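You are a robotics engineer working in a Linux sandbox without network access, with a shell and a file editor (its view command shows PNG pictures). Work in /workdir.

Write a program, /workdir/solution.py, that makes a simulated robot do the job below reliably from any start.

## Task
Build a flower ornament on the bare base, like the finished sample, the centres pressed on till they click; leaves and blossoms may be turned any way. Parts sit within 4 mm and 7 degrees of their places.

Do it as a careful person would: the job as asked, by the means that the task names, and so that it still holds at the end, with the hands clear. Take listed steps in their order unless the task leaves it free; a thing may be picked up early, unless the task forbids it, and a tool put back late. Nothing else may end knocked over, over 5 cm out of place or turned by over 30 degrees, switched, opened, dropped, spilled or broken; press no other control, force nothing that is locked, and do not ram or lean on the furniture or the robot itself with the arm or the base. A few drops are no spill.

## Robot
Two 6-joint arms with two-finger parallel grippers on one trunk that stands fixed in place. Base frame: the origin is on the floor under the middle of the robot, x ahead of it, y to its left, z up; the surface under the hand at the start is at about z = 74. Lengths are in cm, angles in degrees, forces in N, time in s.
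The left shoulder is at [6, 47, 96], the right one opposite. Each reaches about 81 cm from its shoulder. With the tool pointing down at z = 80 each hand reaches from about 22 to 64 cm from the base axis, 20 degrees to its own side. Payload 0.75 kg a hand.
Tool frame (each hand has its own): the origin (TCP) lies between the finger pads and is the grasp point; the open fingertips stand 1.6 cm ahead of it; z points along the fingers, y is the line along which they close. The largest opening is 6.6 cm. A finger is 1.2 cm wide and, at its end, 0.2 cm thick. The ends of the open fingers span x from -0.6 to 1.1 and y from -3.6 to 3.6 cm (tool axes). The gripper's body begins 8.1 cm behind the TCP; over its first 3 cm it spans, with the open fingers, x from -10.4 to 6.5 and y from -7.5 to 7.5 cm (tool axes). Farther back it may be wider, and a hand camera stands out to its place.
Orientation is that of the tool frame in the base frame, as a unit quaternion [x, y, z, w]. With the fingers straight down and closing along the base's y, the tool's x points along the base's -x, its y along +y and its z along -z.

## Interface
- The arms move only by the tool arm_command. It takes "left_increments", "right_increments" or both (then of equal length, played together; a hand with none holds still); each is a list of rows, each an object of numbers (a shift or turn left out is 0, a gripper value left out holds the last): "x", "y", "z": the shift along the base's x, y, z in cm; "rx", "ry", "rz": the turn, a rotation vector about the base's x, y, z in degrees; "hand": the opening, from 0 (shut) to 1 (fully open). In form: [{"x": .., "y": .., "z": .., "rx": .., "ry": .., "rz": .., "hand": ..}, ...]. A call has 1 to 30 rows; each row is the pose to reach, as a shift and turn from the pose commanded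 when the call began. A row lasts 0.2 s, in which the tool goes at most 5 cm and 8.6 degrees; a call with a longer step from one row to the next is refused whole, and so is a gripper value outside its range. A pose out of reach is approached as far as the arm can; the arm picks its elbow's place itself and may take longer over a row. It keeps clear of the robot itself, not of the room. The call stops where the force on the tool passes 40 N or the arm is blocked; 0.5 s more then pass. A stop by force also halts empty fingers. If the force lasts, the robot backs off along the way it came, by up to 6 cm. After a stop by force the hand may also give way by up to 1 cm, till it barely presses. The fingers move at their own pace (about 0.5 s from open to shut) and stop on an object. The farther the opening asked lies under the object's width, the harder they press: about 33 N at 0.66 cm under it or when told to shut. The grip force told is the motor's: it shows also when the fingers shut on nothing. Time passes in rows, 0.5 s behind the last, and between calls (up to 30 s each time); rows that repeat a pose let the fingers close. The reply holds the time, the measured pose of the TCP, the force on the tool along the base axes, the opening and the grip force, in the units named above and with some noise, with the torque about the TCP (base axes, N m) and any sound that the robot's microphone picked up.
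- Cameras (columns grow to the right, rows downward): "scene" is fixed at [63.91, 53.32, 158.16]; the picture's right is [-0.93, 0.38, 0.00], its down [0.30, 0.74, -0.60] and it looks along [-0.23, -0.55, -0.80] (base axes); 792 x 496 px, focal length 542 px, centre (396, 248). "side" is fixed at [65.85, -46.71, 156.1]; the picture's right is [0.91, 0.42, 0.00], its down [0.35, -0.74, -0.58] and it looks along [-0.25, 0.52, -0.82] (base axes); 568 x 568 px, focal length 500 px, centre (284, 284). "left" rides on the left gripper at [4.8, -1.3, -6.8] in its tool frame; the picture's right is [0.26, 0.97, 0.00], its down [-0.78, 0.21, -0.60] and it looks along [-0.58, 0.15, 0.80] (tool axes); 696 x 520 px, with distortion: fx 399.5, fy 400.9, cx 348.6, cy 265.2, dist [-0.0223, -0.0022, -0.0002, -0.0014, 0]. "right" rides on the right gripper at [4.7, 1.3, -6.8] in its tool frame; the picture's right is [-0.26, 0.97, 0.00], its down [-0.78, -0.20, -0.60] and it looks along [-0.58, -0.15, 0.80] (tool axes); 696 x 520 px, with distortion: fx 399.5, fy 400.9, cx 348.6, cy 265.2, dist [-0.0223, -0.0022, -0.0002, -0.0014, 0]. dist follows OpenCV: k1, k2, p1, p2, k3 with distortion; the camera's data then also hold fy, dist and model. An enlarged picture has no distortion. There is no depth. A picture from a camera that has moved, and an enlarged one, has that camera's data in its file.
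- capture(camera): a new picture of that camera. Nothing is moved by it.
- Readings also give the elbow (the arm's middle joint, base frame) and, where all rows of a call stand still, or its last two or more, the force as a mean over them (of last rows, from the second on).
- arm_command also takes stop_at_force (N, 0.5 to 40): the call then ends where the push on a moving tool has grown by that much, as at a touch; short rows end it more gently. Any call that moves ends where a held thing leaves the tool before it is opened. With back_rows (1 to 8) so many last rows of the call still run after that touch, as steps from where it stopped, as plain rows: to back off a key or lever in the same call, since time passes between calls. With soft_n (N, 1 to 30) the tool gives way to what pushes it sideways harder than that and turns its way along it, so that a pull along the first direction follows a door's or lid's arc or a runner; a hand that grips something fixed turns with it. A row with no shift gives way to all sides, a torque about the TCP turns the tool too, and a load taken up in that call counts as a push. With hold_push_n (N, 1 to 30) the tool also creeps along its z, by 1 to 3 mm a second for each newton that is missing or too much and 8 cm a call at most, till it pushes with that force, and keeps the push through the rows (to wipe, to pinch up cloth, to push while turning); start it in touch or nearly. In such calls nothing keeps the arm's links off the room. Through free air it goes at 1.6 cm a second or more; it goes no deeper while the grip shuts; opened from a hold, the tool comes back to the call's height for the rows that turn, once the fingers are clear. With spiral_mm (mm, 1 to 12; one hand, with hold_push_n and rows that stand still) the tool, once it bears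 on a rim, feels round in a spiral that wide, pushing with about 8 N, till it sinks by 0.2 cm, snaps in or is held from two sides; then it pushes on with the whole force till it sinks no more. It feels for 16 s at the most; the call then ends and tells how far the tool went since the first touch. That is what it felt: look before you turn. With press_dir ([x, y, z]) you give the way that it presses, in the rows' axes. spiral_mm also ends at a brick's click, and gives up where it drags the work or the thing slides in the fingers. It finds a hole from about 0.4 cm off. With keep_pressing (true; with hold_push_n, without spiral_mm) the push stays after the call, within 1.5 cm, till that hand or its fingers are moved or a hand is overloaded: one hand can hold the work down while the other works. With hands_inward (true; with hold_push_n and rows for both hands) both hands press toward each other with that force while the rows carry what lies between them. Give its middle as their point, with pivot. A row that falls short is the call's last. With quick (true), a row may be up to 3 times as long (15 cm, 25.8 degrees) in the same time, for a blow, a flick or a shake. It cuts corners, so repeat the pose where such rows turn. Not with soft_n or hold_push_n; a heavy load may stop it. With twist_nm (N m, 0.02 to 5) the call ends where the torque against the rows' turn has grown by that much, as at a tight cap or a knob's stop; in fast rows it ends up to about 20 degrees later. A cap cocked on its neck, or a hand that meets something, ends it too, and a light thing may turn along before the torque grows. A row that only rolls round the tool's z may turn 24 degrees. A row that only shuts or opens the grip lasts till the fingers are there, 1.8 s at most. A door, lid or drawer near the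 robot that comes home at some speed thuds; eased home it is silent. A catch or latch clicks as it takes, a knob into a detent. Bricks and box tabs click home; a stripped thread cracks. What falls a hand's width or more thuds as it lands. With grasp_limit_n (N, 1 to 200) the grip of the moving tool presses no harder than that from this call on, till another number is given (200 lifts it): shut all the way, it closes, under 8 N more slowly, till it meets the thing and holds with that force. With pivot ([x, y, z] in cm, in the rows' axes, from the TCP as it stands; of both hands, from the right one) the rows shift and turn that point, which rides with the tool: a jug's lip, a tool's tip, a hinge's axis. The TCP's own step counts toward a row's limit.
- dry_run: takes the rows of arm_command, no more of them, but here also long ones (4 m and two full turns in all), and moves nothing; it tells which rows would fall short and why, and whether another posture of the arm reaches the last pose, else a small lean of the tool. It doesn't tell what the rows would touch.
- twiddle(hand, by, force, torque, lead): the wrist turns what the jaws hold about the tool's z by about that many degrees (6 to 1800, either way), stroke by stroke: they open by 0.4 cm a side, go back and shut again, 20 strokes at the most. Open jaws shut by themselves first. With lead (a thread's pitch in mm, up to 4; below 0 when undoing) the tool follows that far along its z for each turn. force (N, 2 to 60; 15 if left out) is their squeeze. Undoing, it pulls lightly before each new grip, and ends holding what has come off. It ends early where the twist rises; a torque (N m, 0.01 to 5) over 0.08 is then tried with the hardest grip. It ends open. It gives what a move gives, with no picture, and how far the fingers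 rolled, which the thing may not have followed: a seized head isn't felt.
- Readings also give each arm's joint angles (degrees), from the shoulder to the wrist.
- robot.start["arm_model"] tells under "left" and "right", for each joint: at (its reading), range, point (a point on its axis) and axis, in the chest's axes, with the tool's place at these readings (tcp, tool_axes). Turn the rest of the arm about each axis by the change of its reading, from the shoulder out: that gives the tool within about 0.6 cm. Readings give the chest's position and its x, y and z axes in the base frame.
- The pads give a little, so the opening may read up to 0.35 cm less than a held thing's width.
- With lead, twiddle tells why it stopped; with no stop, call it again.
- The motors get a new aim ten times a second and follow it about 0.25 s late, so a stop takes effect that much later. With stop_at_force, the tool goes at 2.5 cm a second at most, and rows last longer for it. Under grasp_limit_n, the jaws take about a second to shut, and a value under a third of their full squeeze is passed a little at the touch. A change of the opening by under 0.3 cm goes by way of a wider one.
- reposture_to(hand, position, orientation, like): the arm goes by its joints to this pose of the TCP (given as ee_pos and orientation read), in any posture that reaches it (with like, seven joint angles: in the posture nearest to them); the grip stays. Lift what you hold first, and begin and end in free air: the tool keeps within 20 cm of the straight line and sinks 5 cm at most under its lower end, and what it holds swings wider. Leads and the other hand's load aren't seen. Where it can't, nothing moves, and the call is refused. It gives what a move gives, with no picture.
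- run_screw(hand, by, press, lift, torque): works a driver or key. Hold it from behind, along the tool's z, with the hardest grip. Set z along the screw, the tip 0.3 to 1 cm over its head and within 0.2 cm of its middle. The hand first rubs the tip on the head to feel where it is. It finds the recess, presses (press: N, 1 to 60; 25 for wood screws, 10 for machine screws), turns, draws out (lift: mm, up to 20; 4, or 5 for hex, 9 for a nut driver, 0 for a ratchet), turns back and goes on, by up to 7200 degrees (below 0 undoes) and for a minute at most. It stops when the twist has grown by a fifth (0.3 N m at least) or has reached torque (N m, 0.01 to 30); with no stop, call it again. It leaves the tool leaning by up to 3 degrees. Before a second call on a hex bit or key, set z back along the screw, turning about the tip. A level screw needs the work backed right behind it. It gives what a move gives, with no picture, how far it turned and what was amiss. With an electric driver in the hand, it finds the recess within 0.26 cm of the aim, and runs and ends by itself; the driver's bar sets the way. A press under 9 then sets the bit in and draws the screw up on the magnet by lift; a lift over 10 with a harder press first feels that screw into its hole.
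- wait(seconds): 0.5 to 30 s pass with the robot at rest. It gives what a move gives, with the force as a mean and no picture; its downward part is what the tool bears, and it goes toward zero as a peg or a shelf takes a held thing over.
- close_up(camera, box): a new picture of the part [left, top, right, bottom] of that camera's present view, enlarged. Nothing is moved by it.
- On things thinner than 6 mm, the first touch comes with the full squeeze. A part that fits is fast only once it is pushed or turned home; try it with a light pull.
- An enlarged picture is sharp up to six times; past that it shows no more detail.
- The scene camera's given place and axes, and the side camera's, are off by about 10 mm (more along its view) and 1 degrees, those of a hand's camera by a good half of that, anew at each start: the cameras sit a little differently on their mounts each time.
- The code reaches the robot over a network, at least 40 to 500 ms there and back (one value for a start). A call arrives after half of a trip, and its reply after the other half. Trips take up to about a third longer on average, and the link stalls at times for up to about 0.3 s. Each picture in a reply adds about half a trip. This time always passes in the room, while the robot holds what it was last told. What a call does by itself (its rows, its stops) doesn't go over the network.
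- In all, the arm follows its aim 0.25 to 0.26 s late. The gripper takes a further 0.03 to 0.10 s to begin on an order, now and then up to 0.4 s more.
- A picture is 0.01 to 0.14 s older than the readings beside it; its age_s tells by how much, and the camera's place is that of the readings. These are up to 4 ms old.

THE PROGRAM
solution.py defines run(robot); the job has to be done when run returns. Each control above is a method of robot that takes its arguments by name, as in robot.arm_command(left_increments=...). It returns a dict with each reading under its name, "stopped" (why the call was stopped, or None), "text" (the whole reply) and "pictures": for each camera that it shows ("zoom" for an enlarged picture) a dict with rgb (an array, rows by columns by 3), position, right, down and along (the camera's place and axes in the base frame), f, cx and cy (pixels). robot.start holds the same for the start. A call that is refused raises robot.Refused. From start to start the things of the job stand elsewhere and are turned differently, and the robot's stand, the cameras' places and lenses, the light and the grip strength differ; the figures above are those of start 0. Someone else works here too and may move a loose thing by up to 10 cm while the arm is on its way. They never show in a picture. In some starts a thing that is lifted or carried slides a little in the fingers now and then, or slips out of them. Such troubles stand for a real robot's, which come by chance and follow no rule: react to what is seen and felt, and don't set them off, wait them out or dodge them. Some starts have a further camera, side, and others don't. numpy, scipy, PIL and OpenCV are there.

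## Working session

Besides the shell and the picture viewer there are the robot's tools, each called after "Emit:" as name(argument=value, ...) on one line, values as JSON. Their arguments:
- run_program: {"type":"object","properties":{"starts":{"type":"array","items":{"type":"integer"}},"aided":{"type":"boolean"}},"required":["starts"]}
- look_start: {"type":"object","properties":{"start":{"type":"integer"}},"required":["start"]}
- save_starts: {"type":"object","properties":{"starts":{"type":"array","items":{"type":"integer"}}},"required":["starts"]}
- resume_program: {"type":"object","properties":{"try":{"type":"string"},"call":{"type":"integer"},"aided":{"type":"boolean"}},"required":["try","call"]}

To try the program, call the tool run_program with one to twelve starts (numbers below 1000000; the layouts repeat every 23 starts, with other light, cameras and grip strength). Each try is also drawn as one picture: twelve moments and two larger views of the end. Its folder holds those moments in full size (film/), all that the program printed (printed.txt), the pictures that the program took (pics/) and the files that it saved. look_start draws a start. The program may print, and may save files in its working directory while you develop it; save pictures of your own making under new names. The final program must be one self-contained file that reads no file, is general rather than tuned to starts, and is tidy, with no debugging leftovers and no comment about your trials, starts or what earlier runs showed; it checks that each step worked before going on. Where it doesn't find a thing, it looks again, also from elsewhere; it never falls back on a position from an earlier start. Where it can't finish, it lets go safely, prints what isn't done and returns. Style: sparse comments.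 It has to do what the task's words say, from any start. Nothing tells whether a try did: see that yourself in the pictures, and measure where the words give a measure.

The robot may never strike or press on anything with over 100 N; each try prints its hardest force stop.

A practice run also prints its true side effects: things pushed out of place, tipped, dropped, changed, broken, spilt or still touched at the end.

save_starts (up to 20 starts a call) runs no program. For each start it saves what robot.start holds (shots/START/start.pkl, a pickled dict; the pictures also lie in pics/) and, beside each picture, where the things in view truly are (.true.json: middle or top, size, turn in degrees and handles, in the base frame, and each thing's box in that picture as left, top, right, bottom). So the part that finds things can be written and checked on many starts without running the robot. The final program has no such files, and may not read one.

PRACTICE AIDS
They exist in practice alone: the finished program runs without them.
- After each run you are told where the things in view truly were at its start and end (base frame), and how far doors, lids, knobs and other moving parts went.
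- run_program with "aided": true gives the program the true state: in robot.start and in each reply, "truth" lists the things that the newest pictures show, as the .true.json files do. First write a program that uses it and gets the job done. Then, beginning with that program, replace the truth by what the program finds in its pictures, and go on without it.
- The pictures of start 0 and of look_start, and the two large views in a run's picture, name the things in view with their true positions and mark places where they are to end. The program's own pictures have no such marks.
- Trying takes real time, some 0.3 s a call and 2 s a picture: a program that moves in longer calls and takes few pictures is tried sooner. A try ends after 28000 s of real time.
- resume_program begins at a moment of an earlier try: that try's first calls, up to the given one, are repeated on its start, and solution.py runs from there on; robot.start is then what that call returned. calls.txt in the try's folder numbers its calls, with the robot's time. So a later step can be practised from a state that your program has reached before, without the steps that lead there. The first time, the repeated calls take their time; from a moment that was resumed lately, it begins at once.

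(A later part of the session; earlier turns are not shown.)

```bash
cd /workdir; ls; ls runs; wc -l src/*.py; cat src/00_head.py src/10_shapes.py
```

```text
cal007.pkl
colstat.py
dev.py
devlib.py
explore1.py
explore2.py
explore3.py
explore4.py
explore5.py
lay.py
lay2.py
mont.py
o1.txt
o2.txt
pics
pnp.pkl
runs
shots
solution.py
src
start0
t1.py
t10.py
t11.py
t12.py
t13.py
t14.py
t15.py
t16.py
t2.py
t3.py
t4.py
t5.py
t6.py
t7.py
t8.py
t9.py
v
002_start1
004_start0
005_start0
006_start0
006_start12
006_start4
006_start9
007_start0
007_start10
007_start12
008_start0
008_start10
009_start0
009_start10
010_start0
010_start10
   91 src/00_head.py
  136 src/10_shapes.py
  322 src/20_vision.py
  203 src/30_arm.py
   80 src/40_calibration.py
  114 src/45_space.py
  946 total
"""Builds the clay flower ornament: hearts on the pegs, then stem, leaf, blossom and centre for each flower.

Every part is located by fitting its outline to the pictures. One hand carries it, and both
hand cameras line it up with its place before it is lowered.
"""
import itertools

import cv2
import numpy as np
from scipy.spatial import ConvexHull
from scipy.spatial.transform import Rotation

cv2.setNumThreads(1)

HANDS = ("left", "right")
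UP = np.array([0.0, 0.0, 1.0])
TABLE = 74.0


class Failed(Exception):
    """A step did not work out; the caller may look again and retry."""


# ---------------------------------------------------------------- geometry

def unit(v):
    return np.asarray(v, float) / (np.linalg.norm(v) + 1e-12)


def turn(rotvec):
    return cv2.Rodrigues(np.asarray(rotvec, float))[0]


def rotvec(R):
    return Rotation.from_matrix(R).as_rotvec()


def yawed(degrees):
    return turn([0, 0, np.radians(degrees)])


def pose(p=(0, 0, 0), R=None):
    T = np.eye(4)
    T[:3, 3] = p
    if R is not None:
        T[:3, :3] = R
    return T


def inverse(T):
    return pose(-T[:3, :3].T @ T[:3, 3], T[:3, :3].T)


def apply(T, points):
    return np.asarray(points, float) @ T[:3, :3].T + T[:3, 3]


def shifted(T, d):
    return pose(T[:3, 3] + d, T[:3, :3])


def heading(v):
    return np.degrees(np.arctan2(v[1], v[0]))


def toward(degrees):
    return np.array([np.cos(np.radians(degrees)), np.sin(np.radians(degrees)), 0.0])


def wrap(degrees, period=360.0):
    return (degrees + period / 2) % period - period / 2


def angle_between(a, b):
    return np.degrees(np.arccos(np.clip(unit(a) @ unit(b), -1, 1)))


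def swing(a, b):
    """The shortest rotation that takes direction a to direction b."""
    return turn(unit(np.cross(a, b)) * np.radians(angle_between(a, b)))


def flat(v):
    return float(np.hypot(v[0], v[1]))


def tool_axes(azimuth, tilt):
    """Fingers closing level, leaning by tilt from straight down toward the azimuth."""
    z = toward(azimuth) * np.sin(np.radians(tilt)) - UP * np.cos(np.radians(tilt))
    y = toward(azimuth + 90)
    return np.column_stack([np.cross(y, z), y, z])


# ---------------------------------------------------------------- the kit, in cm

class Shape:
    """Convex pieces and hole rims. rough: how far the thing strays from them; grain: step of a search;
    balls: stand-ins for keeping clear of it; halo: how much more than itself it is taken to hide."""

    def __init__(self, pieces, holes=(), balls=(), rough=0.02, grain=0.12, halo=0.1, exact_from=-np.inf):
        self.pieces, self.holes = [np.asarray(p, float) for p in pieces], list(holes)
        self.balls = np.array(balls, float).reshape(-1, 4)
        self.rough, self.grain, self.halo, self.exact_from = rough, grain, halo, exact_from
        self.cloud = np.vstack([p[::1 + len(p) // 40] for p in self.pieces])
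        self.middle = (self.cloud.min(0) + self.cloud.max(0)) / 2
        self.radius = np.linalg.norm(self.cloud - self.middle, axis=1).max()
        self.faces = [np.unique(ConvexHull(p).equations.round(4), axis=0) for p in self.pieces]


def ring(radius, z, x=0.0, y=0.0, n=32):
    a = np.arange(n) * 2 * np.pi / n
    return np.column_stack([x + radius * np.cos(a), y + radius * np.sin(a), np.full(n, z)])


def lathe(*profile):
    return np.vstack([ring(r, z) for r, z in profile])


def square(side, z):
    return np.array([(x * side / 2, y * side / 2, z) for x in (-1, 1) for y in (-1, 1)])


def arc(x, y, a, b, first, last, n):
    t = np.radians(np.linspace(first, last, n))
    return np.column_stack([x + a * np.cos(t), y + b * np.sin(t)])


def slab(length, width, height):
    a = np.linspace(-0.5, 0.5, 15)
    rim = [(u * length, v * width) for u in a for v in (-0.5, 0.5)] + [(v * length, u * width) for u in a for v in (-0.5, 0.5)]
    return np.array([(x, y, z) for x, y in rim for z in (0, height)])


def slab_balls(length, width, height):
    return [(x, y, height - 0.9, 0.9) for x in np.linspace(0.6 - length / 2, length / 2 - 0.6, int(length / 1.9) + 1)
            for y in np.linspace(0.6 - width / 2, width / 2 - 0.6, int(width / 1.9) + 1)]


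def pillow(border, *levels):
    """A flat convex piece: its border, counter-clockwise, is drawn in by some way at each height."""
    border = np.asarray(border, float)
    along = np.roll(border, -1, 0) - np.roll(border, 1, 0)
    outward = np.column_stack([along[:, 1], -along[:, 0]]) / np.linalg.norm(along, axis=1)[:, None]
    return np.vstack([np.column_stack([border - inset * outward, np.full(len(border), z)]) for inset, z in levels])


def blossom_shape():
    petal = pillow(np.vstack([arc(1.849, 0, 1.02, 1.128, -108, 108, 17), [(0.8, 0.75), (0, 0), (0.8, -0.75)]]),
                   (0.06, 0), (0, 0.15), (0, 0.84), (0.06, 0.96), (0.25, 1.06))
    rim = np.vstack([ring(2.3, 0.55, n=15), ring(1.2, 0.55, n=6)])
    return Shape([petal @ yawed(72 * k).T for k in range(5)], [ring(0.329, 1.0, n=20)],
                 [(*p, 0.58) for p in rim], rough=0.025)


def leaf_shape():
    quarter = [(2.843, 0.02), (2.7, 0.166), (2.2, 0.448), (1.5, 0.7), (0.9, 0.914), (0.45, 1.085), (0, 1.152)]
    half = quarter + [(-x, y) for x, y in quarter[-2::-1]]
    return Shape([pillow(half + [(-x, -y) for x, y in half], (0.06, 0), (0, 0.11), (0, 0.8), (0.155, 0.88))],
                 [ring(0.641, 0.942, n=24)], [(x, y, 0.5, 0.55) for x, y in ((0, 0.6), (0, -0.6), (1.2, 0), (-1.2, 0), (2.3, 0), (-2.3, 0))])


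def heart_shape():
    lobe = pillow(np.vstack([arc(1.103, 0.638, 1.061, 1.021, -35, 170, 19), [(-0.3, 0), (0, -1.688), (1.331, -0.609)]]),
                  (0.05, 0), (0, 0.11), (0, 0.99), (0.05, 1.1), (0.25, 1.15))
    tip = pillow([(0.03, -1.88), (0.45, -1.28), (-0.45, -1.28), (-0.03, -1.88)], (0.05, 0.02), (0, 0.11), (0, 0.99), (0.1, 1.09))
    return Shape([lobe, lobe * [-1, 1, 1], tip], [square(0.866, 1.145)],
                 [(s * x, y, 0.6, 0.6) for x, y in ((1.55, 0.6), (0.9, 1.05), (0.9, -0.3), (0.1, -1.25)) for s in (1, -1)])


def stem_shape(length):
    collar, shoulder = length - COLLAR, length - SHOULDER
    return Shape([lathe((0.5, 0), (0.584, 0.09), (0.584, collar - 0.3)),
                  lathe((0.584, collar - 0.59), (0.883, collar - 0.3), (0.883, collar)),
                  lathe((0.584, collar), (0.584, shoulder - 0.085), (0.5, shoulder)),
                  lathe((0.286, shoulder), (0.286, length - 0.095), (0.19, length))],
                 balls=[(0, 0, z, 0.6) for z in np.linspace(0.6, length - 0.6, int(length))] + [(0, 0, collar - 0.2, 0.9)],
                 rough=0.012, grain=0.08)


def gripper(opening):
    """Both fingers in the tool frame; only their last 3.5 cm are exact."""
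    tip = np.array([(0.92, 0.01, 1.66), (-0.08, 0.01, 1.66), (0.92, 0.15, 1.66), (-0.08, 0.15, 1.66),
                    (1.82, 0.45, -3), (-1.79, 0.47, -3), (1.82, 2.22, -3), (-1.79, 1.6, -3)])
    root = np.array([(x, y, z) for x, z in ((1.7, -2.3), (3.1, -3.6), (3.6, -5.5), (-1.6, -2.5), (-2.7, -5.5))
                     for y in (0.45 - 0.09 * (z + 3), 2.2 - 0.3 * (z + 3))])
    return Shape([piece * [1, side, 1] + [0, side * opening / 2, 0] for piece in (tip, root) for side in (1, -1)],
                 rough=0.012, grain=0.06, exact_from=-1.8)


def hand_boxes(opening):
    """The hand as boxes in the tool frame: low corner, high corner, and the extra room that each should get."""
    y = opening / 2
    boxes = [(-3, -7.5, -11.1, 3, 7.5, -7.3, 0.7), (-10.6, -2.6, -13, -2, 2.6, -8.1, 0.7),
             (-3.2, -3.2, -23, 3.2, 3.2, -11, 0.7), (3, -3, -9.5, 6.5, 3, -5.2, 0.3)]
    for x0, x1, y0, y1, z0, z1, room in ((-0.4, 0.95, 0, 0.7, 0.3, 1.6, 0), (-1.2, 1.5, 0.1, 1.5, -1.4, 0.3, 0),
                                         (-1.8, 1.9, 0.3, 2.2, -3, -1.4, 0.1), (-3, 3.6, 0.45, 3.5, -7.3, -3, 0.3)):
        boxes += [(x0, y + y0, z0, x1, y + y1, z1, room), (x0, -y - y1, z0, x1, -y - y0, z1, room)]
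    boxes = np.array(boxes, float)
    return boxes[:, :3], boxes[:, 3:6], boxes[:, 6]


def corners(low, high):
    return np.where((np.arange(8)[:, None] >> np.arange(3)) % 2, high[..., None, :], low[..., None, :])


# hue from, hue to, saturation where it begins to count and where it counts fully
COLOURS = {"clay": (8, 27, 0.28, 0.42), "green": (72, 140, 0.16, 0.28), "pink": (322, 356, 0.12, 0.24),
           "blue": (195, 222, 0.18, 0.32), "purple": (262, 305, 0.12, 0.24), "red": (345, 368, 0.35, 0.52),
           "orange": (20, 38, 0.50, 0.64), "yellow": (36, 60, 0.40, 0.58), "wood": (28, 52, 0.18, 0.32)}

BASE_TOP, FOOT, PEG_TOP = 3.0, 0.9, 4.35
COLLAR, SHOULDER, BLOSSOM_HEIGHT = 4.86, 1.89, 1.04
# as on the sample: the hole in the base, the stem's length and the blossom's colour; the peg and its heart
FLOWERS = [((3.5, 2.3), 9.6, "white"), ((-10.5, 2.3), 11.6, "pink"), ((10.5, 2.7), 13.6, "purple"), ((-3.5, 2.7), 15.6, "blue")]
HEARTS = [((-7.0, -2.2), "red"), ((7.0, -2.2), "orange")]

BASE = Shape([slab(28, 10.6, BASE_TOP)], [ring(0.64, BASE_TOP, *hole) for hole, _, _ in FLOWERS],
             slab_balls(28, 10.6, BASE_TOP), rough=0.015, grain=0.3, halo=-0.02)
PEG = Shape([np.vstack([square(0.78, 0), square(0.78, PEG_TOP - BASE_TOP)])], balls=[(0, 0, 0.8, 0.6)],
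            rough=0.015, grain=0.08, exact_from=0.1)
SOCKET = Shape([slab(5.4, 5.4, BASE_TOP)], balls=slab_balls(6.4, 6.4, BASE_TOP), halo=0.15)
PALM = Shape(corners(*hand_boxes(0)[:2])[:3], halo=0.3)
STEMS = {length: stem_shape(length) for _, length, _ in FLOWERS}
SHAPES = {"blossom": blossom_shape(), "leaf": leaf_shape(), "heart": heart_shape(),
          "centre": Shape([lathe((0.861, 0), (0.941, 0.074), (0.938, 0.851), (0.836, 1.148), (0.45, 1.34), (0.1, 1.4))],
                          balls=[(0, 0, 0.6, 0.95)], grain=0.08)}
PERIOD = {"blossom": 72, "leaf": 180, "heart": 360, "centre": 0, "stem": 0}
```

```bash
cd /workdir; cat src/20_vision.py
```

```text
# ---------------------------------------------------------------- outline fitting

def doubt(shift, angle):
    """Covariance of a pose in its own axes, from deviations in cm and degrees."""
    return np.diag(np.r_[np.broadcast_to(shift, 3), np.radians(np.broadcast_to(angle, 3))] ** 2)


def difference(A, B):
    D = inverse(A) @ B
    return np.r_[D[:3, 3], rotvec(D[:3, :3])]


class Body:
    """A frame whose pose relative to its parent is uncertain (with a covariance) or given (without)."""

    def __init__(self, local, covariance=None, parent=None, shape=None, colour=None):
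        self.local, self.prior = np.array(local), np.array(local)
        self.parent, self.shape, self.colour = parent, shape, colour
        self.covariance = self.spread = covariance

    @property
    def T(self):
        return self.local if self.parent is None else self.parent.T @ self.local

    def chain(self):
        return [self] + (self.parent.chain() if self.parent else [])

    def renew(self, drift):
        """Keeps what the last fit found as the prior of the next."""
        self.prior, self.covariance = self.local.copy(), self.spread + drift


class View:
    """An undistorted picture, seen from the body of its camera."""

    def __init__(self, picture, camera, gain, blockers=()):
        self.camera, self.blockers = camera, list(blockers)
        self.f, self.centre = picture["f"], np.array([picture["cx"], picture["cy"]], float)
        self.rgb = picture["rgb"].astype(np.float32) * np.float32(gain / 255)
        self.size = np.array(self.rgb.shape[1::-1])
        smooth = cv2.GaussianBlur(self.rgb, (0, 0), 0.8)
        self.hsv = cv2.cvtColor(smooth, cv2.COLOR_RGB2HSV)
        r, g, b = cv2.split(np.sqrt(smooth + 0.02))
        self.feature = cv2.merge([(r + g + b) / 3, 1.3 * (r - g), 0.9 * (g - b)])
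        self.cache = {}

    def project(self, points):
        local = apply(inverse(self.camera.T), points)
        depth = local[..., 2]
        return self.centre + self.f * local[..., :2] / np.maximum(depth, 0.1)[..., None], depth

    def rays(self, uv):
        xy = (np.asarray(uv, float) - self.centre) / self.f
        return np.concatenate([xy, np.ones_like(xy[..., :1])], -1) @ self.camera.T[:3, :3].T

    def on_plane(self, uv, height):
        origin, rays = self.camera.T[:3, 3], self.rays(uv)
        return origin + rays * ((height - origin[2]) / np.minimum(rays[..., 2], -1e-3))[..., None]

    def inside(self, uv, margin=0):
        return np.all((uv >= margin) & (uv <= self.size - 1 - margin), -1)

    def likeness(self, colour):
        """How well each pixel matches a colour, from 0 to 1."""
        if colour not in self.cache:
            h, s, v = cv2.split(self.hsv)
            if colour == "white":
                m = ramp(s, 0.34, 0.22) * ramp(v, 0.25, 0.45)
            elif colour == "dark":
                m = ramp(v, 0.9, 0.1)
            else:
                low, high, dull, vivid = COLOURS[colour]
                off = np.abs(wrap(h - (low + high) / 2)) - (high - low) / 2
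                m = ramp(off, 8, 0) * ramp(s, dull, vivid) * ramp(s * v, 0.02, 0.05)
            self.cache[colour] = m.astype(np.float32)
        return self.cache[colour]

    def edges(self, shrink):
        """Edge strength across eight directions, in a picture made smaller."""
        if shrink not in self.cache:
            small = cv2.resize(self.feature, None, fx=1 / shrink, fy=1 / shrink, interpolation=cv2.INTER_AREA)
            gx, gy = (cv2.Sobel(small, cv2.CV_32F, *d) / 4 for d in ((1, 0), (0, 1)))
            total = np.sqrt((gx * gx + gy * gy).sum(2))
            maps = []
            for a in np.arange(8) * np.pi / 8:
                across = np.linalg.norm(gx * np.float32(np.cos(a)) + gy * np.float32(np.sin(a)), axis=2)
                maps.append(cv2.GaussianBlur((across / (total + 1e-6)) ** 6 * total / (total + 0.05), (0, 0), 0.8))
            self.cache[shrink] = np.array(maps)
        return self.cache[shrink]


def ramp(x, zero, one):
    return np.clip((x - zero) / (one - zero), 0, 1)


def pick_pixels(image, uv):
    uv = uv.astype(np.float32)
    return cv2.remap(image, uv[..., 0], uv[..., 1], cv2.INTER_LINEAR, borderMode=cv2.BORDER_REPLICATE)


class Patch:
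    """The picture of one convex piece of a body."""

    def __init__(self, view, points):
        uv, depth = view.project(points)
        front = depth > 0.8
        self.seen = front.sum() > 2
        if not self.seen:
            return
        uv, depth, points = uv[front], depth[front], points[front]
        order = cv2.convexHull(uv.astype(np.float32), returnPoints=False)[:, 0]
        self.uv, self.depth, self.points = uv[order], depth[order], points[order]
        self.side = np.roll(self.uv, -1, 0) - self.uv
        self.length = np.linalg.norm(self.side, axis=1) + 1e-9
        self.normal = np.column_stack([self.side[:, 1], -self.side[:, 0]]) / self.length[:, None]
        self.offset = (self.normal * self.uv).sum(1)
        self.seen = len(order) > 2 and bool(np.all(self.uv.max(0) > -200) and np.all(self.uv.min(0) < view.size + 200))

    def distance(self, uv):
        return (uv @ self.normal.T - self.offset).max(1)

    def border(self, step):
        ends = np.cumsum(self.length)
        along = np.arange(step / 2, min(ends[-1], 4000 * step), step)
        i = np.searchsorted(ends, along)
        j = (i + 1) % len(ends)
        t = 1 - (ends[i] - along) / self.length[i]
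        w = t / self.depth[j] / (t / self.depth[j] + (1 - t) / self.depth[i])
        points = self.points[i] + w[:, None] * (self.points[j] - self.points[i])
        return points, self.uv[i] + t[:, None] * self.side[i], self.normal[i]


def patches(view, body):
    T = body.T
    return [p for p in (Patch(view, apply(T, piece)) for piece in body.shape.pieces) if p.seen]


def hidden(view, body, points):
    """Which of these points lie behind another body."""
    covered, origin = np.zeros(len(points), bool), view.camera.T[:3, 3]
    far = np.linalg.norm(points - origin, axis=1)
    rays = (points - origin) / far[:, None]
    for other in view.blockers:
        T, shape = other.T, other.shape
        middle = apply(T, shape.middle) - origin
        near = np.flatnonzero(np.linalg.norm(middle - rays * np.clip(rays @ middle, 0, far)[:, None], axis=1) < shape.radius + 0.5)
        if other is body or not len(near):
            continue
        eye, along = apply(inverse(T), origin), rays[near] @ T[:3, :3]
        for faces in shape.faces:
            slope = along @ faces[:, :3].T
            at = (shape.halo - faces[:, :3] @ eye - faces[:, 3]) / np.where(np.abs(slope) < 1e-9, 1e-9, slope)
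            enter, leave = np.where(slope < -1e-9, at, 0).max(1), np.where(slope < -1e-9, np.inf, at).min(1)
            covered[near] |= (enter < leave) & (enter < far[near]) & (leave > 1)
    return covered


def outline(view, body, step=5.0, margin=4):
    """Visible border samples of a body: points, pixels, outward normals, and whether they rim a hole."""
    own, T = patches(view, body), body.T
    eye = apply(inverse(T), view.camera.T[:3, 3])
    holes = [Patch(view, apply(T, rim)) for rim in body.shape.holes if unit(eye - rim.mean(0))[2] > 0.12]
    found = [np.zeros((0, 8))]
    for p in own + [h for h in holes if h.seen]:
        is_hole = p not in own
        points, uv, normal = p.border(step / 2 if is_hole else step)
        keep = view.inside(uv, margin) & ((points - T[:3, 3]) @ T[:3, 2] > body.shape.exact_from)
        for other in own:
            if other is not p and not is_hole:
                keep &= other.distance(uv + normal) > 0
        found.append(np.column_stack([points, uv, normal, np.full(len(uv), is_hole)])[keep])
    found = np.vstack(found)
    found = found[~hidden(view, body, found[:, :3])]
    return found[:, :3], found[:, 3:5], found[:, 5:7], found[:, 7] > 0


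def seek_edges(view, body, uv, normal, is_hole, reach):
    """The offset along each normal of the edge that best fits the body's colour, and its quality."""
    stride = max(1.0, reach / 12)
    n = int(np.ceil(reach / stride)) + 3
    s = np.arange(-n, n + 1) * stride
    line = uv[:, None] + s[None, :, None] * normal[:, None]
    feature, like = pick_pixels(view.feature, line), pick_pixels(view.likeness(body.colour), line)
    change = feature[:, 2:] - feature[:, :-2]
    strength = np.linalg.norm(change, axis=2)
    g = strength[:, 2:-2]
    inner, outer = (like[:, :-6] + like[:, 1:-5]) / 2, (like[:, 6:] + like[:, 5:-1]) / 2
    if body.colour == "white":
        fits = (0.25 + 0.75 * inner) * np.where(change[:, 2:-2, 0] < 0, 1.0, 0.6)
    elif body.colour == "dark":
        fits = np.where(change[:, 2:-2, 0] > 0, 1.0, 0.1)
    else:
        fits = (0.06 + 0.94 * inner) * (1 - 0.7 * outer)
    fits[is_hole] = ((0.3 + 0.7 * outer) * np.where(change[:, 2:-2, 0] > 0, 1.0, 0.3))[is_hole]
    peak = (g >= strength[:, 1:-3]) & (g >= strength[:, 3:-1]) & view.inside(line[:, 3:-3], 2)
    quality = fits * peak * ramp(g, 0.008, 0.04) * (0.6 + 0.4 * ramp(g, 0.04, 0.25))
    best = np.argmax(quality * np.exp(-0.7 * (s[3:-3] / reach) ** 2), 1)
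    row = np.arange(len(uv))
    before, at, after = (strength[row, best + k] for k in (1, 2, 3))
    fraction = np.clip(0.5 * (after - before) / np.maximum(2 * at - before - after, 1e-6), -0.5, 0.5)
    return s[best + 3] + fraction * stride, quality[row, best]


def adjust(matches, steps=3):
    """Moves the free bodies so that matched points land on their edges, within the priors."""
    free = list({id(b): b for m in matches for b in m["body"].chain() + m["view"].camera.chain()
                 if b.covariance is not None}.values())
    where = {id(b): slice(6 * i, 6 * i + 6) for i, b in enumerate(free)}
    for _ in range(steps):
        H, g = np.zeros((6 * len(free),) * 2), np.zeros(6 * len(free))
        for b in free:
            k, J = where[id(b)], np.eye(6)
            J[:3, :3] = b.prior[:3, :3].T @ b.local[:3, :3]
            pull = J.T @ np.linalg.inv(b.covariance)
            H[k, k] += pull @ J
            g[k] += pull @ difference(b.prior, b.local)
        for m in matches:
            view, points, normal = m["view"], apply(m["body"].T, m["points"]), m["normal"]
            uv, depth = view.project(points)
            error = ((uv - m["target"]) * normal).sum(1)
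            slope = np.column_stack([view.f * normal, -((uv - view.centre) * normal).sum(1)])
            slope = slope @ view.camera.T[:3, :3].T / depth[:, None]
            J = np.zeros((len(uv), len(g)))
            for sign, body in ((1, m["body"]), (-1, view.camera)):
                for b in body.chain():
                    if b.covariance is not None:
                        T = b.T
                        J[:, where[id(b)]] += sign * np.hstack([slope @ T[:3, :3], np.cross(points - T[:3, 3], slope) @ T[:3, :3]])
            w = m["weight"] / (1 + (error / m["scale"]) ** 2) ** 2
            H += J.T @ (J * w[:, None])
            g += J.T @ (w * error)
        spread = np.linalg.inv(H)
        step = -spread @ g
        for b in free:
            k = where[id(b)]
            b.local, b.spread = b.local @ pose(step[k][:3], turn(step[k][3:])), spread[k, k]


def fit(pairs, slack=(0.4, 0.25, 0.15, 0.08, 0.05)):
    """Fits the bodies to their pictures together; slack is how far each pass seeks, in cm."""
    for far in slack:
        matches = []
        for view, body in pairs:
            points, uv, normal, is_hole = outline(view, body)
            if len(uv) < 4:
                continue
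            px = view.f / view.project(points)[1]
            rough = np.where(is_hole, 0.012, body.shape.rough)
            reach = float(np.clip(np.median(px) * max(far, 2 * body.shape.rough), 2.5, 60))
            offset, quality = seek_edges(view, body, uv, normal, is_hole, reach)
            noise = np.hypot(0.5, rough * px)
            share = np.minimum(1, np.where(is_hole, 10.0, 5.0) / (0.6 * px))
            matches.append(dict(view=view, body=body, points=apply(inverse(body.T), points), normal=normal,
                                target=uv + offset[:, None] * normal, weight=quality * share / noise ** 2,
                                scale=np.maximum(2.2 * noise, 0.9 * far * px)))
        if matches:
            adjust(matches)


def agreement(view, body):
    """The share of the visible outline that lies on a fitting edge, and that outline's length in cm."""
    points, uv, normal, is_hole = outline(view, body, 3.0)
    if len(uv) < 6:
        return 0.0, 0.0
    px = view.f / view.project(points)[1]
    near = np.hypot(1.3, 2.2 * body.shape.rough * px)
    offset, quality = seek_edges(view, body, uv, normal, is_hole, max(2.5, 1.5 * float(np.median(near))))
    length = np.where(is_hole, 1.5, 3.0) / px
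    return float(np.average((np.abs(offset) < near) * ramp(quality, 0.08, 0.35), weights=length)), float(length.sum())


def silhouette(view, body, shrink=1):
    mask = np.zeros(tuple(np.round(view.size[::-1] / shrink).astype(int)), np.uint8)
    for p in patches(view, body):
        corners = np.clip((p.uv + 0.5) / shrink - 0.5, -3e4, 3e4)
        cv2.fillConvexPoly(mask, np.round(corners * 16).astype(np.int32), 1, shift=4)
    return mask


def scan(view, body, radius, yaws=(0,)):
    """Seeks the body within radius cm of its place, at these turns, and moves it to the best match."""
    start = body.local.copy()
    px = view.f / max(2.0, np.median(view.project(apply(body.T, body.shape.cloud))[1]))
    shrink = int(np.clip(round(px * body.shape.grain), 1, 12))
    edges = view.edges(shrink)
    height, width = edges.shape[1:]
    like = cv2.resize(view.likeness(body.colour), (width, height), interpolation=cv2.INTER_AREA)
    n = int(min(radius * px / shrink + 2, 90))
    stack = np.pad(np.concatenate([edges, like[None]]), ((0, 0), (n + 4,) * 2, (n + 4,) * 2))
    dy, dx = np.mgrid[-n:n + 1, -n:n + 1]
    penalty = 0.12 * (dx * dx + dy * dy) / n ** 2
    best = (-1.0, None)
    for yaw in yaws:
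        body.local = start @ pose(R=yawed(yaw))
        points, uv, normal, is_hole = outline(view, body, 2.0 * shrink, 0)
        if len(uv) < 8:
            continue
        bins = np.round(np.arctan2(normal[:, 1], normal[:, 0]) / (np.pi / 8)).astype(int) % 8
        score = np.zeros(dx.shape, np.float32)
        chosen = np.arange(0, len(uv), 1 + len(uv) // 120)
        for i in chosen:
            at = (uv[i] + 0.5) / shrink - 0.5 + 4
            terms = [(bins[i], 0, 1.0)]
            if not is_hole[i]:
                terms += [(8, -2.0, 0.3)] if body.colour == "white" else [(8, -2.0, 0.7), (8, 2.0, -0.45)]
            for layer, out, weight in terms:
                x, y = np.clip(np.round(at + out * normal[i]).astype(int), 0, (width + 7, height + 7))
                score += weight * stack[layer, y:y + 2 * n + 1, x:x + 2 * n + 1]
        score = score / len(chosen) - penalty
        k = np.unravel_index(np.argmax(score), score.shape)
        if score[k] > best[0]:
            match = dict(view=view, body=body, points=apply(inverse(body.T), points), normal=normal,
                         target=uv + shrink * np.array([dx[k], dy[k]]), scale=1e4,
                         weight=np.full(len(uv), 30.0 / len(uv) / shrink ** 2))
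            best = (float(score[k]), yaw, match)
    body.local = start
    if best[1] is not None:
        body.local, body.prior = start @ pose(R=yawed(best[1])), body.prior @ pose(R=yawed(best[1]))
        adjust([best[2]])
    return best[0]
```

```bash
cd /workdir; cat src/30_arm.py
```

```text
# ---------------------------------------------------------------- arm kinematics

class Kinematics:
    """Joints in radians: waist, shoulder, elbow, forearm roll, wrist pitch, wrist roll."""

    def __init__(self, model, chest):
        real = [i for i, (low, high) in enumerate(model["range"]) if high > low]
        self.real = real
        self.limits = np.radians(model["range"])[real]
        at, point = np.radians(model["at"])[real], np.array(model["point"])[real] + chest
        self.side = float(np.sign(model["axis"][0][2]))
        self.shoulder = point[1]
        upper, fore = point[2] - point[1], point[4] - point[2]
        self.upper, self.fore = np.linalg.norm(upper), np.linalg.norm(fore)
        self.hand = np.linalg.norm(np.array(model["tcp"]) + chest - point[4])
        self.kink = np.arctan2(upper @ toward(np.degrees(self.side * at[0])), upper[2]) - at[1]

    def frames(self, q):
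        """The tool's pose, and a point on each joint's axis with that axis."""
        R = turn([0, 0, self.side * q[0]])
        pitch = R[:, 1]
        elbow = self.shoulder + self.upper * (R @ [np.sin(q[1] + self.kink), 0, np.cos(q[1] + self.kink)])
        R = R @ turn([0, q[1] + q[2] - np.pi / 2, 0])
        wrist, along = elbow + self.fore * R[:, 0], R[:, 0]
        R = R @ turn([self.side * q[3], 0, 0])
        bend = R[:, 1]
        R = R @ turn([0, q[4], 0]) @ turn([self.side * q[5], 0, 0])
        tool = pose(wrist + self.hand * R[:, 0], np.column_stack([-R[:, 2], R[:, 1], R[:, 0]]))
        points = np.array([self.shoulder, self.shoulder, elbow, wrist, wrist, wrist])
        return tool, points, np.array([self.side * UP, pitch, pitch, self.side * along, bend, self.side * R[:, 0]])

    def forward(self, q):
        return self.frames(q)[0]

    def jacobian(self, q):
        tool, points, axes = self.frames(q)
        return np.vstack([np.cross(axes, tool[:3, 3] - points).T, axes.T])

    def solve(self, T, near=None):
        """Joints for a tool pose, elbow up, with the wrist nearest to a posture; None where out of reach."""
        w = T[:3, 3] - self.hand * T[:3, 2] - self.shoulder
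        far = np.linalg.norm(w)
        if not 8 < far < self.upper + self.fore - 0.3:
            return None
        lift = np.arccos((self.upper ** 2 + far ** 2 - self.fore ** 2) / (2 * self.upper * far))
        inner = np.arccos((self.upper ** 2 + self.fore ** 2 - far ** 2) / (2 * self.upper * self.fore))
        waist, shoulder = np.arctan2(w[1], w[0]), np.arctan2(flat(w), w[2]) - lift - self.kink
        elbow = np.pi - inner + self.kink
        M = (turn([0, 0, waist]) @ turn([0, shoulder + elbow - np.pi / 2, 0])).T @ np.column_stack([T[:3, 2], T[:3, 1], -T[:3, 0]])
        q = np.array([self.side * waist, shoulder, elbow, self.side * np.arctan2(M[1, 0], -M[2, 0]),
                      np.arccos(np.clip(M[0, 0], -1, 1)), self.side * np.arctan2(M[0, 1], M[0, 2])])
        flipped = np.r_[q[:3], wrap(q[3] + np.pi, 2 * np.pi), -q[4], wrap(q[5] + np.pi, 2 * np.pi)]
        return min(q, flipped, key=lambda j: abs(j[3] - (0 if near is None else near[3])))

    def load(self, q):
        """Roughly the torque of the arm's own weight on each joint, in N m."""
        tool, points, axes = self.frames(q)
        masses = ((0.8, (points[1] + points[2]) / 2, 1), (0.75, (points[2] + points[3]) / 2, 2),
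                  (0.9, 0.55 * points[3] + 0.45 * tool[:3, 3], 5))
        return sum(-0.098 * kg * (np.cross(at - points, UP) * axes).sum(1) * (np.arange(6) <= last) for kg, at, last in masses)


def camera_pose(picture):
    u, _, v = np.linalg.svd(np.column_stack([picture["right"], picture["down"], picture["along"]]))
    return pose(picture["position"], u @ v)


def moved_by(x):
    return pose(x[:3], turn(x[3:]))


class Arm:
    """One arm: its true pose from the readings, and commands that make up for sag and joint friction."""
    SAG = np.radians([0, 0.16, 0.11, 0.3, 0.4, 0])
    BAND = np.radians([0.2, 0.65, 0.45, 0.2, 0.2, 0.25])
    GIVE = np.radians([0.8, 0.24, 0.24, 1.0, 0.5, 1.0])
    # deviations of the calibration: six joint offsets, flex of four joints, the camera's mount
    UNSURE = np.r_[np.radians([1.5, 1.0, 1.0, 3.0, 3.0, 3.0, 0.05, 0.1, 0.3, 0.3]), 0.5, 0.5, 1.0, np.radians([0.7] * 3)]

    def __init__(self, robot, hand):
        self.robot, self.hand = robot, hand
        self.kin = Kinematics(robot.start["arm_model"][hand], np.array(robot.start["chest position"]))
        self.fix, self.tension = np.zeros(16), np.zeros(6)
        self.note(robot.start)
        self.nominal_mount = inverse(self.read) @ camera_pose(robot.start["pictures"][hand])
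        self.aim, self.trust, self.held = None, 0.0, None

    def note(self, reply):
        self.read = pose(reply[self.hand + "_ee_pos"], Rotation.from_quat(reply[self.hand + "_orientation"]).as_matrix())
        self.q = np.radians(reply[self.hand + "_joint angles"])[self.kin.real]
        self.opening = reply[self.hand + "_opening"]
        self.force = np.array(reply.get(self.hand + "_mean force", reply[self.hand + "_contact_force"]))

    @staticmethod
    def offsets(load, fix):
        return fix[:6] + np.r_[0, fix[6:10], 0] * load

    def true(self, read):
        """The true pose of the tool that is read so, in the present posture."""
        return read @ inverse(self.kin.forward(self.q)) @ self.kin.forward(self.q + self.offsets(self.kin.load(self.q), self.fix))

    @property
    def T(self):
        return self.true(self.read)

    @property
    def mount(self):
        return self.nominal_mount @ moved_by(self.fix[10:])

    @property
    def joints(self):
        """The true joint angles; the tool's pose is read more finely than the joints themselves."""
        rough = self.q + self.offsets(self.kin.load(self.q), self.fix)
        fine = self.kin.solve(self.T, rough)
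        return rough if fine is None or abs(rough[4]) < 0.12 else fine

    def command_for(self, joints, tension):
        load = self.kin.load(joints)
        return joints - self.offsets(load, self.fix) - self.SAG * load + tension

    def send(self, commands, opening=None, **options):
        """Plays joint commands as rows; the first command is the one that holds now."""
        poses = [self.kin.forward(commands[0])]
        for a, b in zip(commands, commands[1:]):
            for n in range(1, 80):
                more = [self.kin.forward(a + (b - a) * (i + 1) / n) for i in range(n)]
                steps = np.array([difference(A, B) for A, B in zip(poses[-1:] + more, more)])
                if (np.linalg.norm(steps[:, :3], axis=1).max() < 4.0 and np.linalg.norm(steps[:, 3:], axis=1).max() < 0.14
                        and np.abs(b - a).max() < 0.17 * n):
                    break
            poses += more
        self.aim, sounds = commands[-1], ""
        for first in range(0, len(poses) - 1, 30):
            origin, rows = poses[first], []
            for T in poses[first + 1:first + 31]:
                values = np.r_[T[:3, 3] - origin[:3, 3], np.degrees(rotvec(T[:3, :3] @ origin[:3, :3].T))]
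                rows.append(dict(zip(("x", "y", "z", "rx", "ry", "rz"), values.tolist())))
                if opening is not None:
                    rows[-1]["hand"] = float(np.clip(opening / 6.6, 0, 1))
            reply = self.robot.arm_command(**{self.hand + "_increments": rows}, **options)
            self.note(reply)
            sounds += reply["text"]
            if reply["stopped"]:
                self.aim, self.tension = None, np.zeros(6)
                break
        return dict(reply, text=sounds)

    def command_now(self):
        """The joint command that holds now: as it was sent, corrected by where the arm came to rest."""
        implied = self.command_for(self.joints, self.tension)
        return implied if self.aim is None else implied + self.trust * (self.aim - implied)

    def follow(self, path, opening=None, rest=0, gently=False, touch=False, **options):
        """Moves through true joint postures. gently: each joint first takes up its slack; touch: it may be blocked."""
        start = last = self.joints
        commands = [self.command_now()]
        for joints in path:
            step = joints - last
            before, self.tension = self.tension, np.where(np.abs(step) > 3e-4, np.sign(step) * self.BAND, self.tension)
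            if gently and len(commands) == 1 and np.any(before * self.tension <= 0):
                commands += [self.command_for(last, self.tension)] * 2
            commands.append(self.command_for(joints, self.tension))
            last = joints
        self.trust = 1.0 if touch else 0.4 if np.abs(last - start).max() < 0.06 else 0.0
        return self.send(commands + commands[-1:] * rest, opening, **options)

    def line(self, goal, step=1.0):
        """The joint postures along a straight line from the present pose."""
        T, joints, path = self.T, self.joints, []
        way, spin = goal[:3, 3] - T[:3, 3], rotvec(goal[:3, :3] @ T[:3, :3].T)
        n = int(max(np.linalg.norm(way), 25 * np.linalg.norm(spin)) / step) + 1
        for i in range(1, n + 1):
            joints = self.kin.solve(pose(T[:3, 3] + way * i / n, turn(spin * i / n) @ T[:3, :3]), joints)
            if joints is None:
                raise Failed("out of reach")
            path.append(joints)
        return path

    def slide(self, goal, step=1.0, **options):
        return self.follow(self.line(goal, step), gently=True, **options)

    def grip(self, opening, **options):
        return self.send([self.command_now()] * 2, opening, **options)

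    def press(self, forces):
        """Adds downward forces, one after the other, and takes them away again; gives the lowest pose and the sounds."""
        now, bend = self.command_now(), self.GIVE * (self.kin.jacobian(self.joints)[:3].T @ -UP) / 100
        reply = self.send([now] + [now + bend * newtons for newtons in forces] + [now + bend * forces[-1]] * 2)
        lowest = self.T
        if not reply["stopped"]:
            self.send([self.aim, now + bend * forces[-1] / 2, now])
        return lowest, reply["text"]

    def settle(self, goal, point, side, height, tries=5):
        """Nudges the arm till a point of the tool is at its goal, and gives what is left of the way."""
        for attempt in range(tries + 1):
            miss = apply(goal, point) - apply(self.T, point)
            turned = np.degrees(np.linalg.norm(difference(goal, self.T)[3:]))
            if attempt == tries or (flat(miss) < side and abs(miss[2]) < height and turned < 1.5):
                return miss
            self.follow(self.line(goal, 0.5), rest=1, gently=flat(miss) > 0.4 or abs(miss[2]) > 0.4)
```

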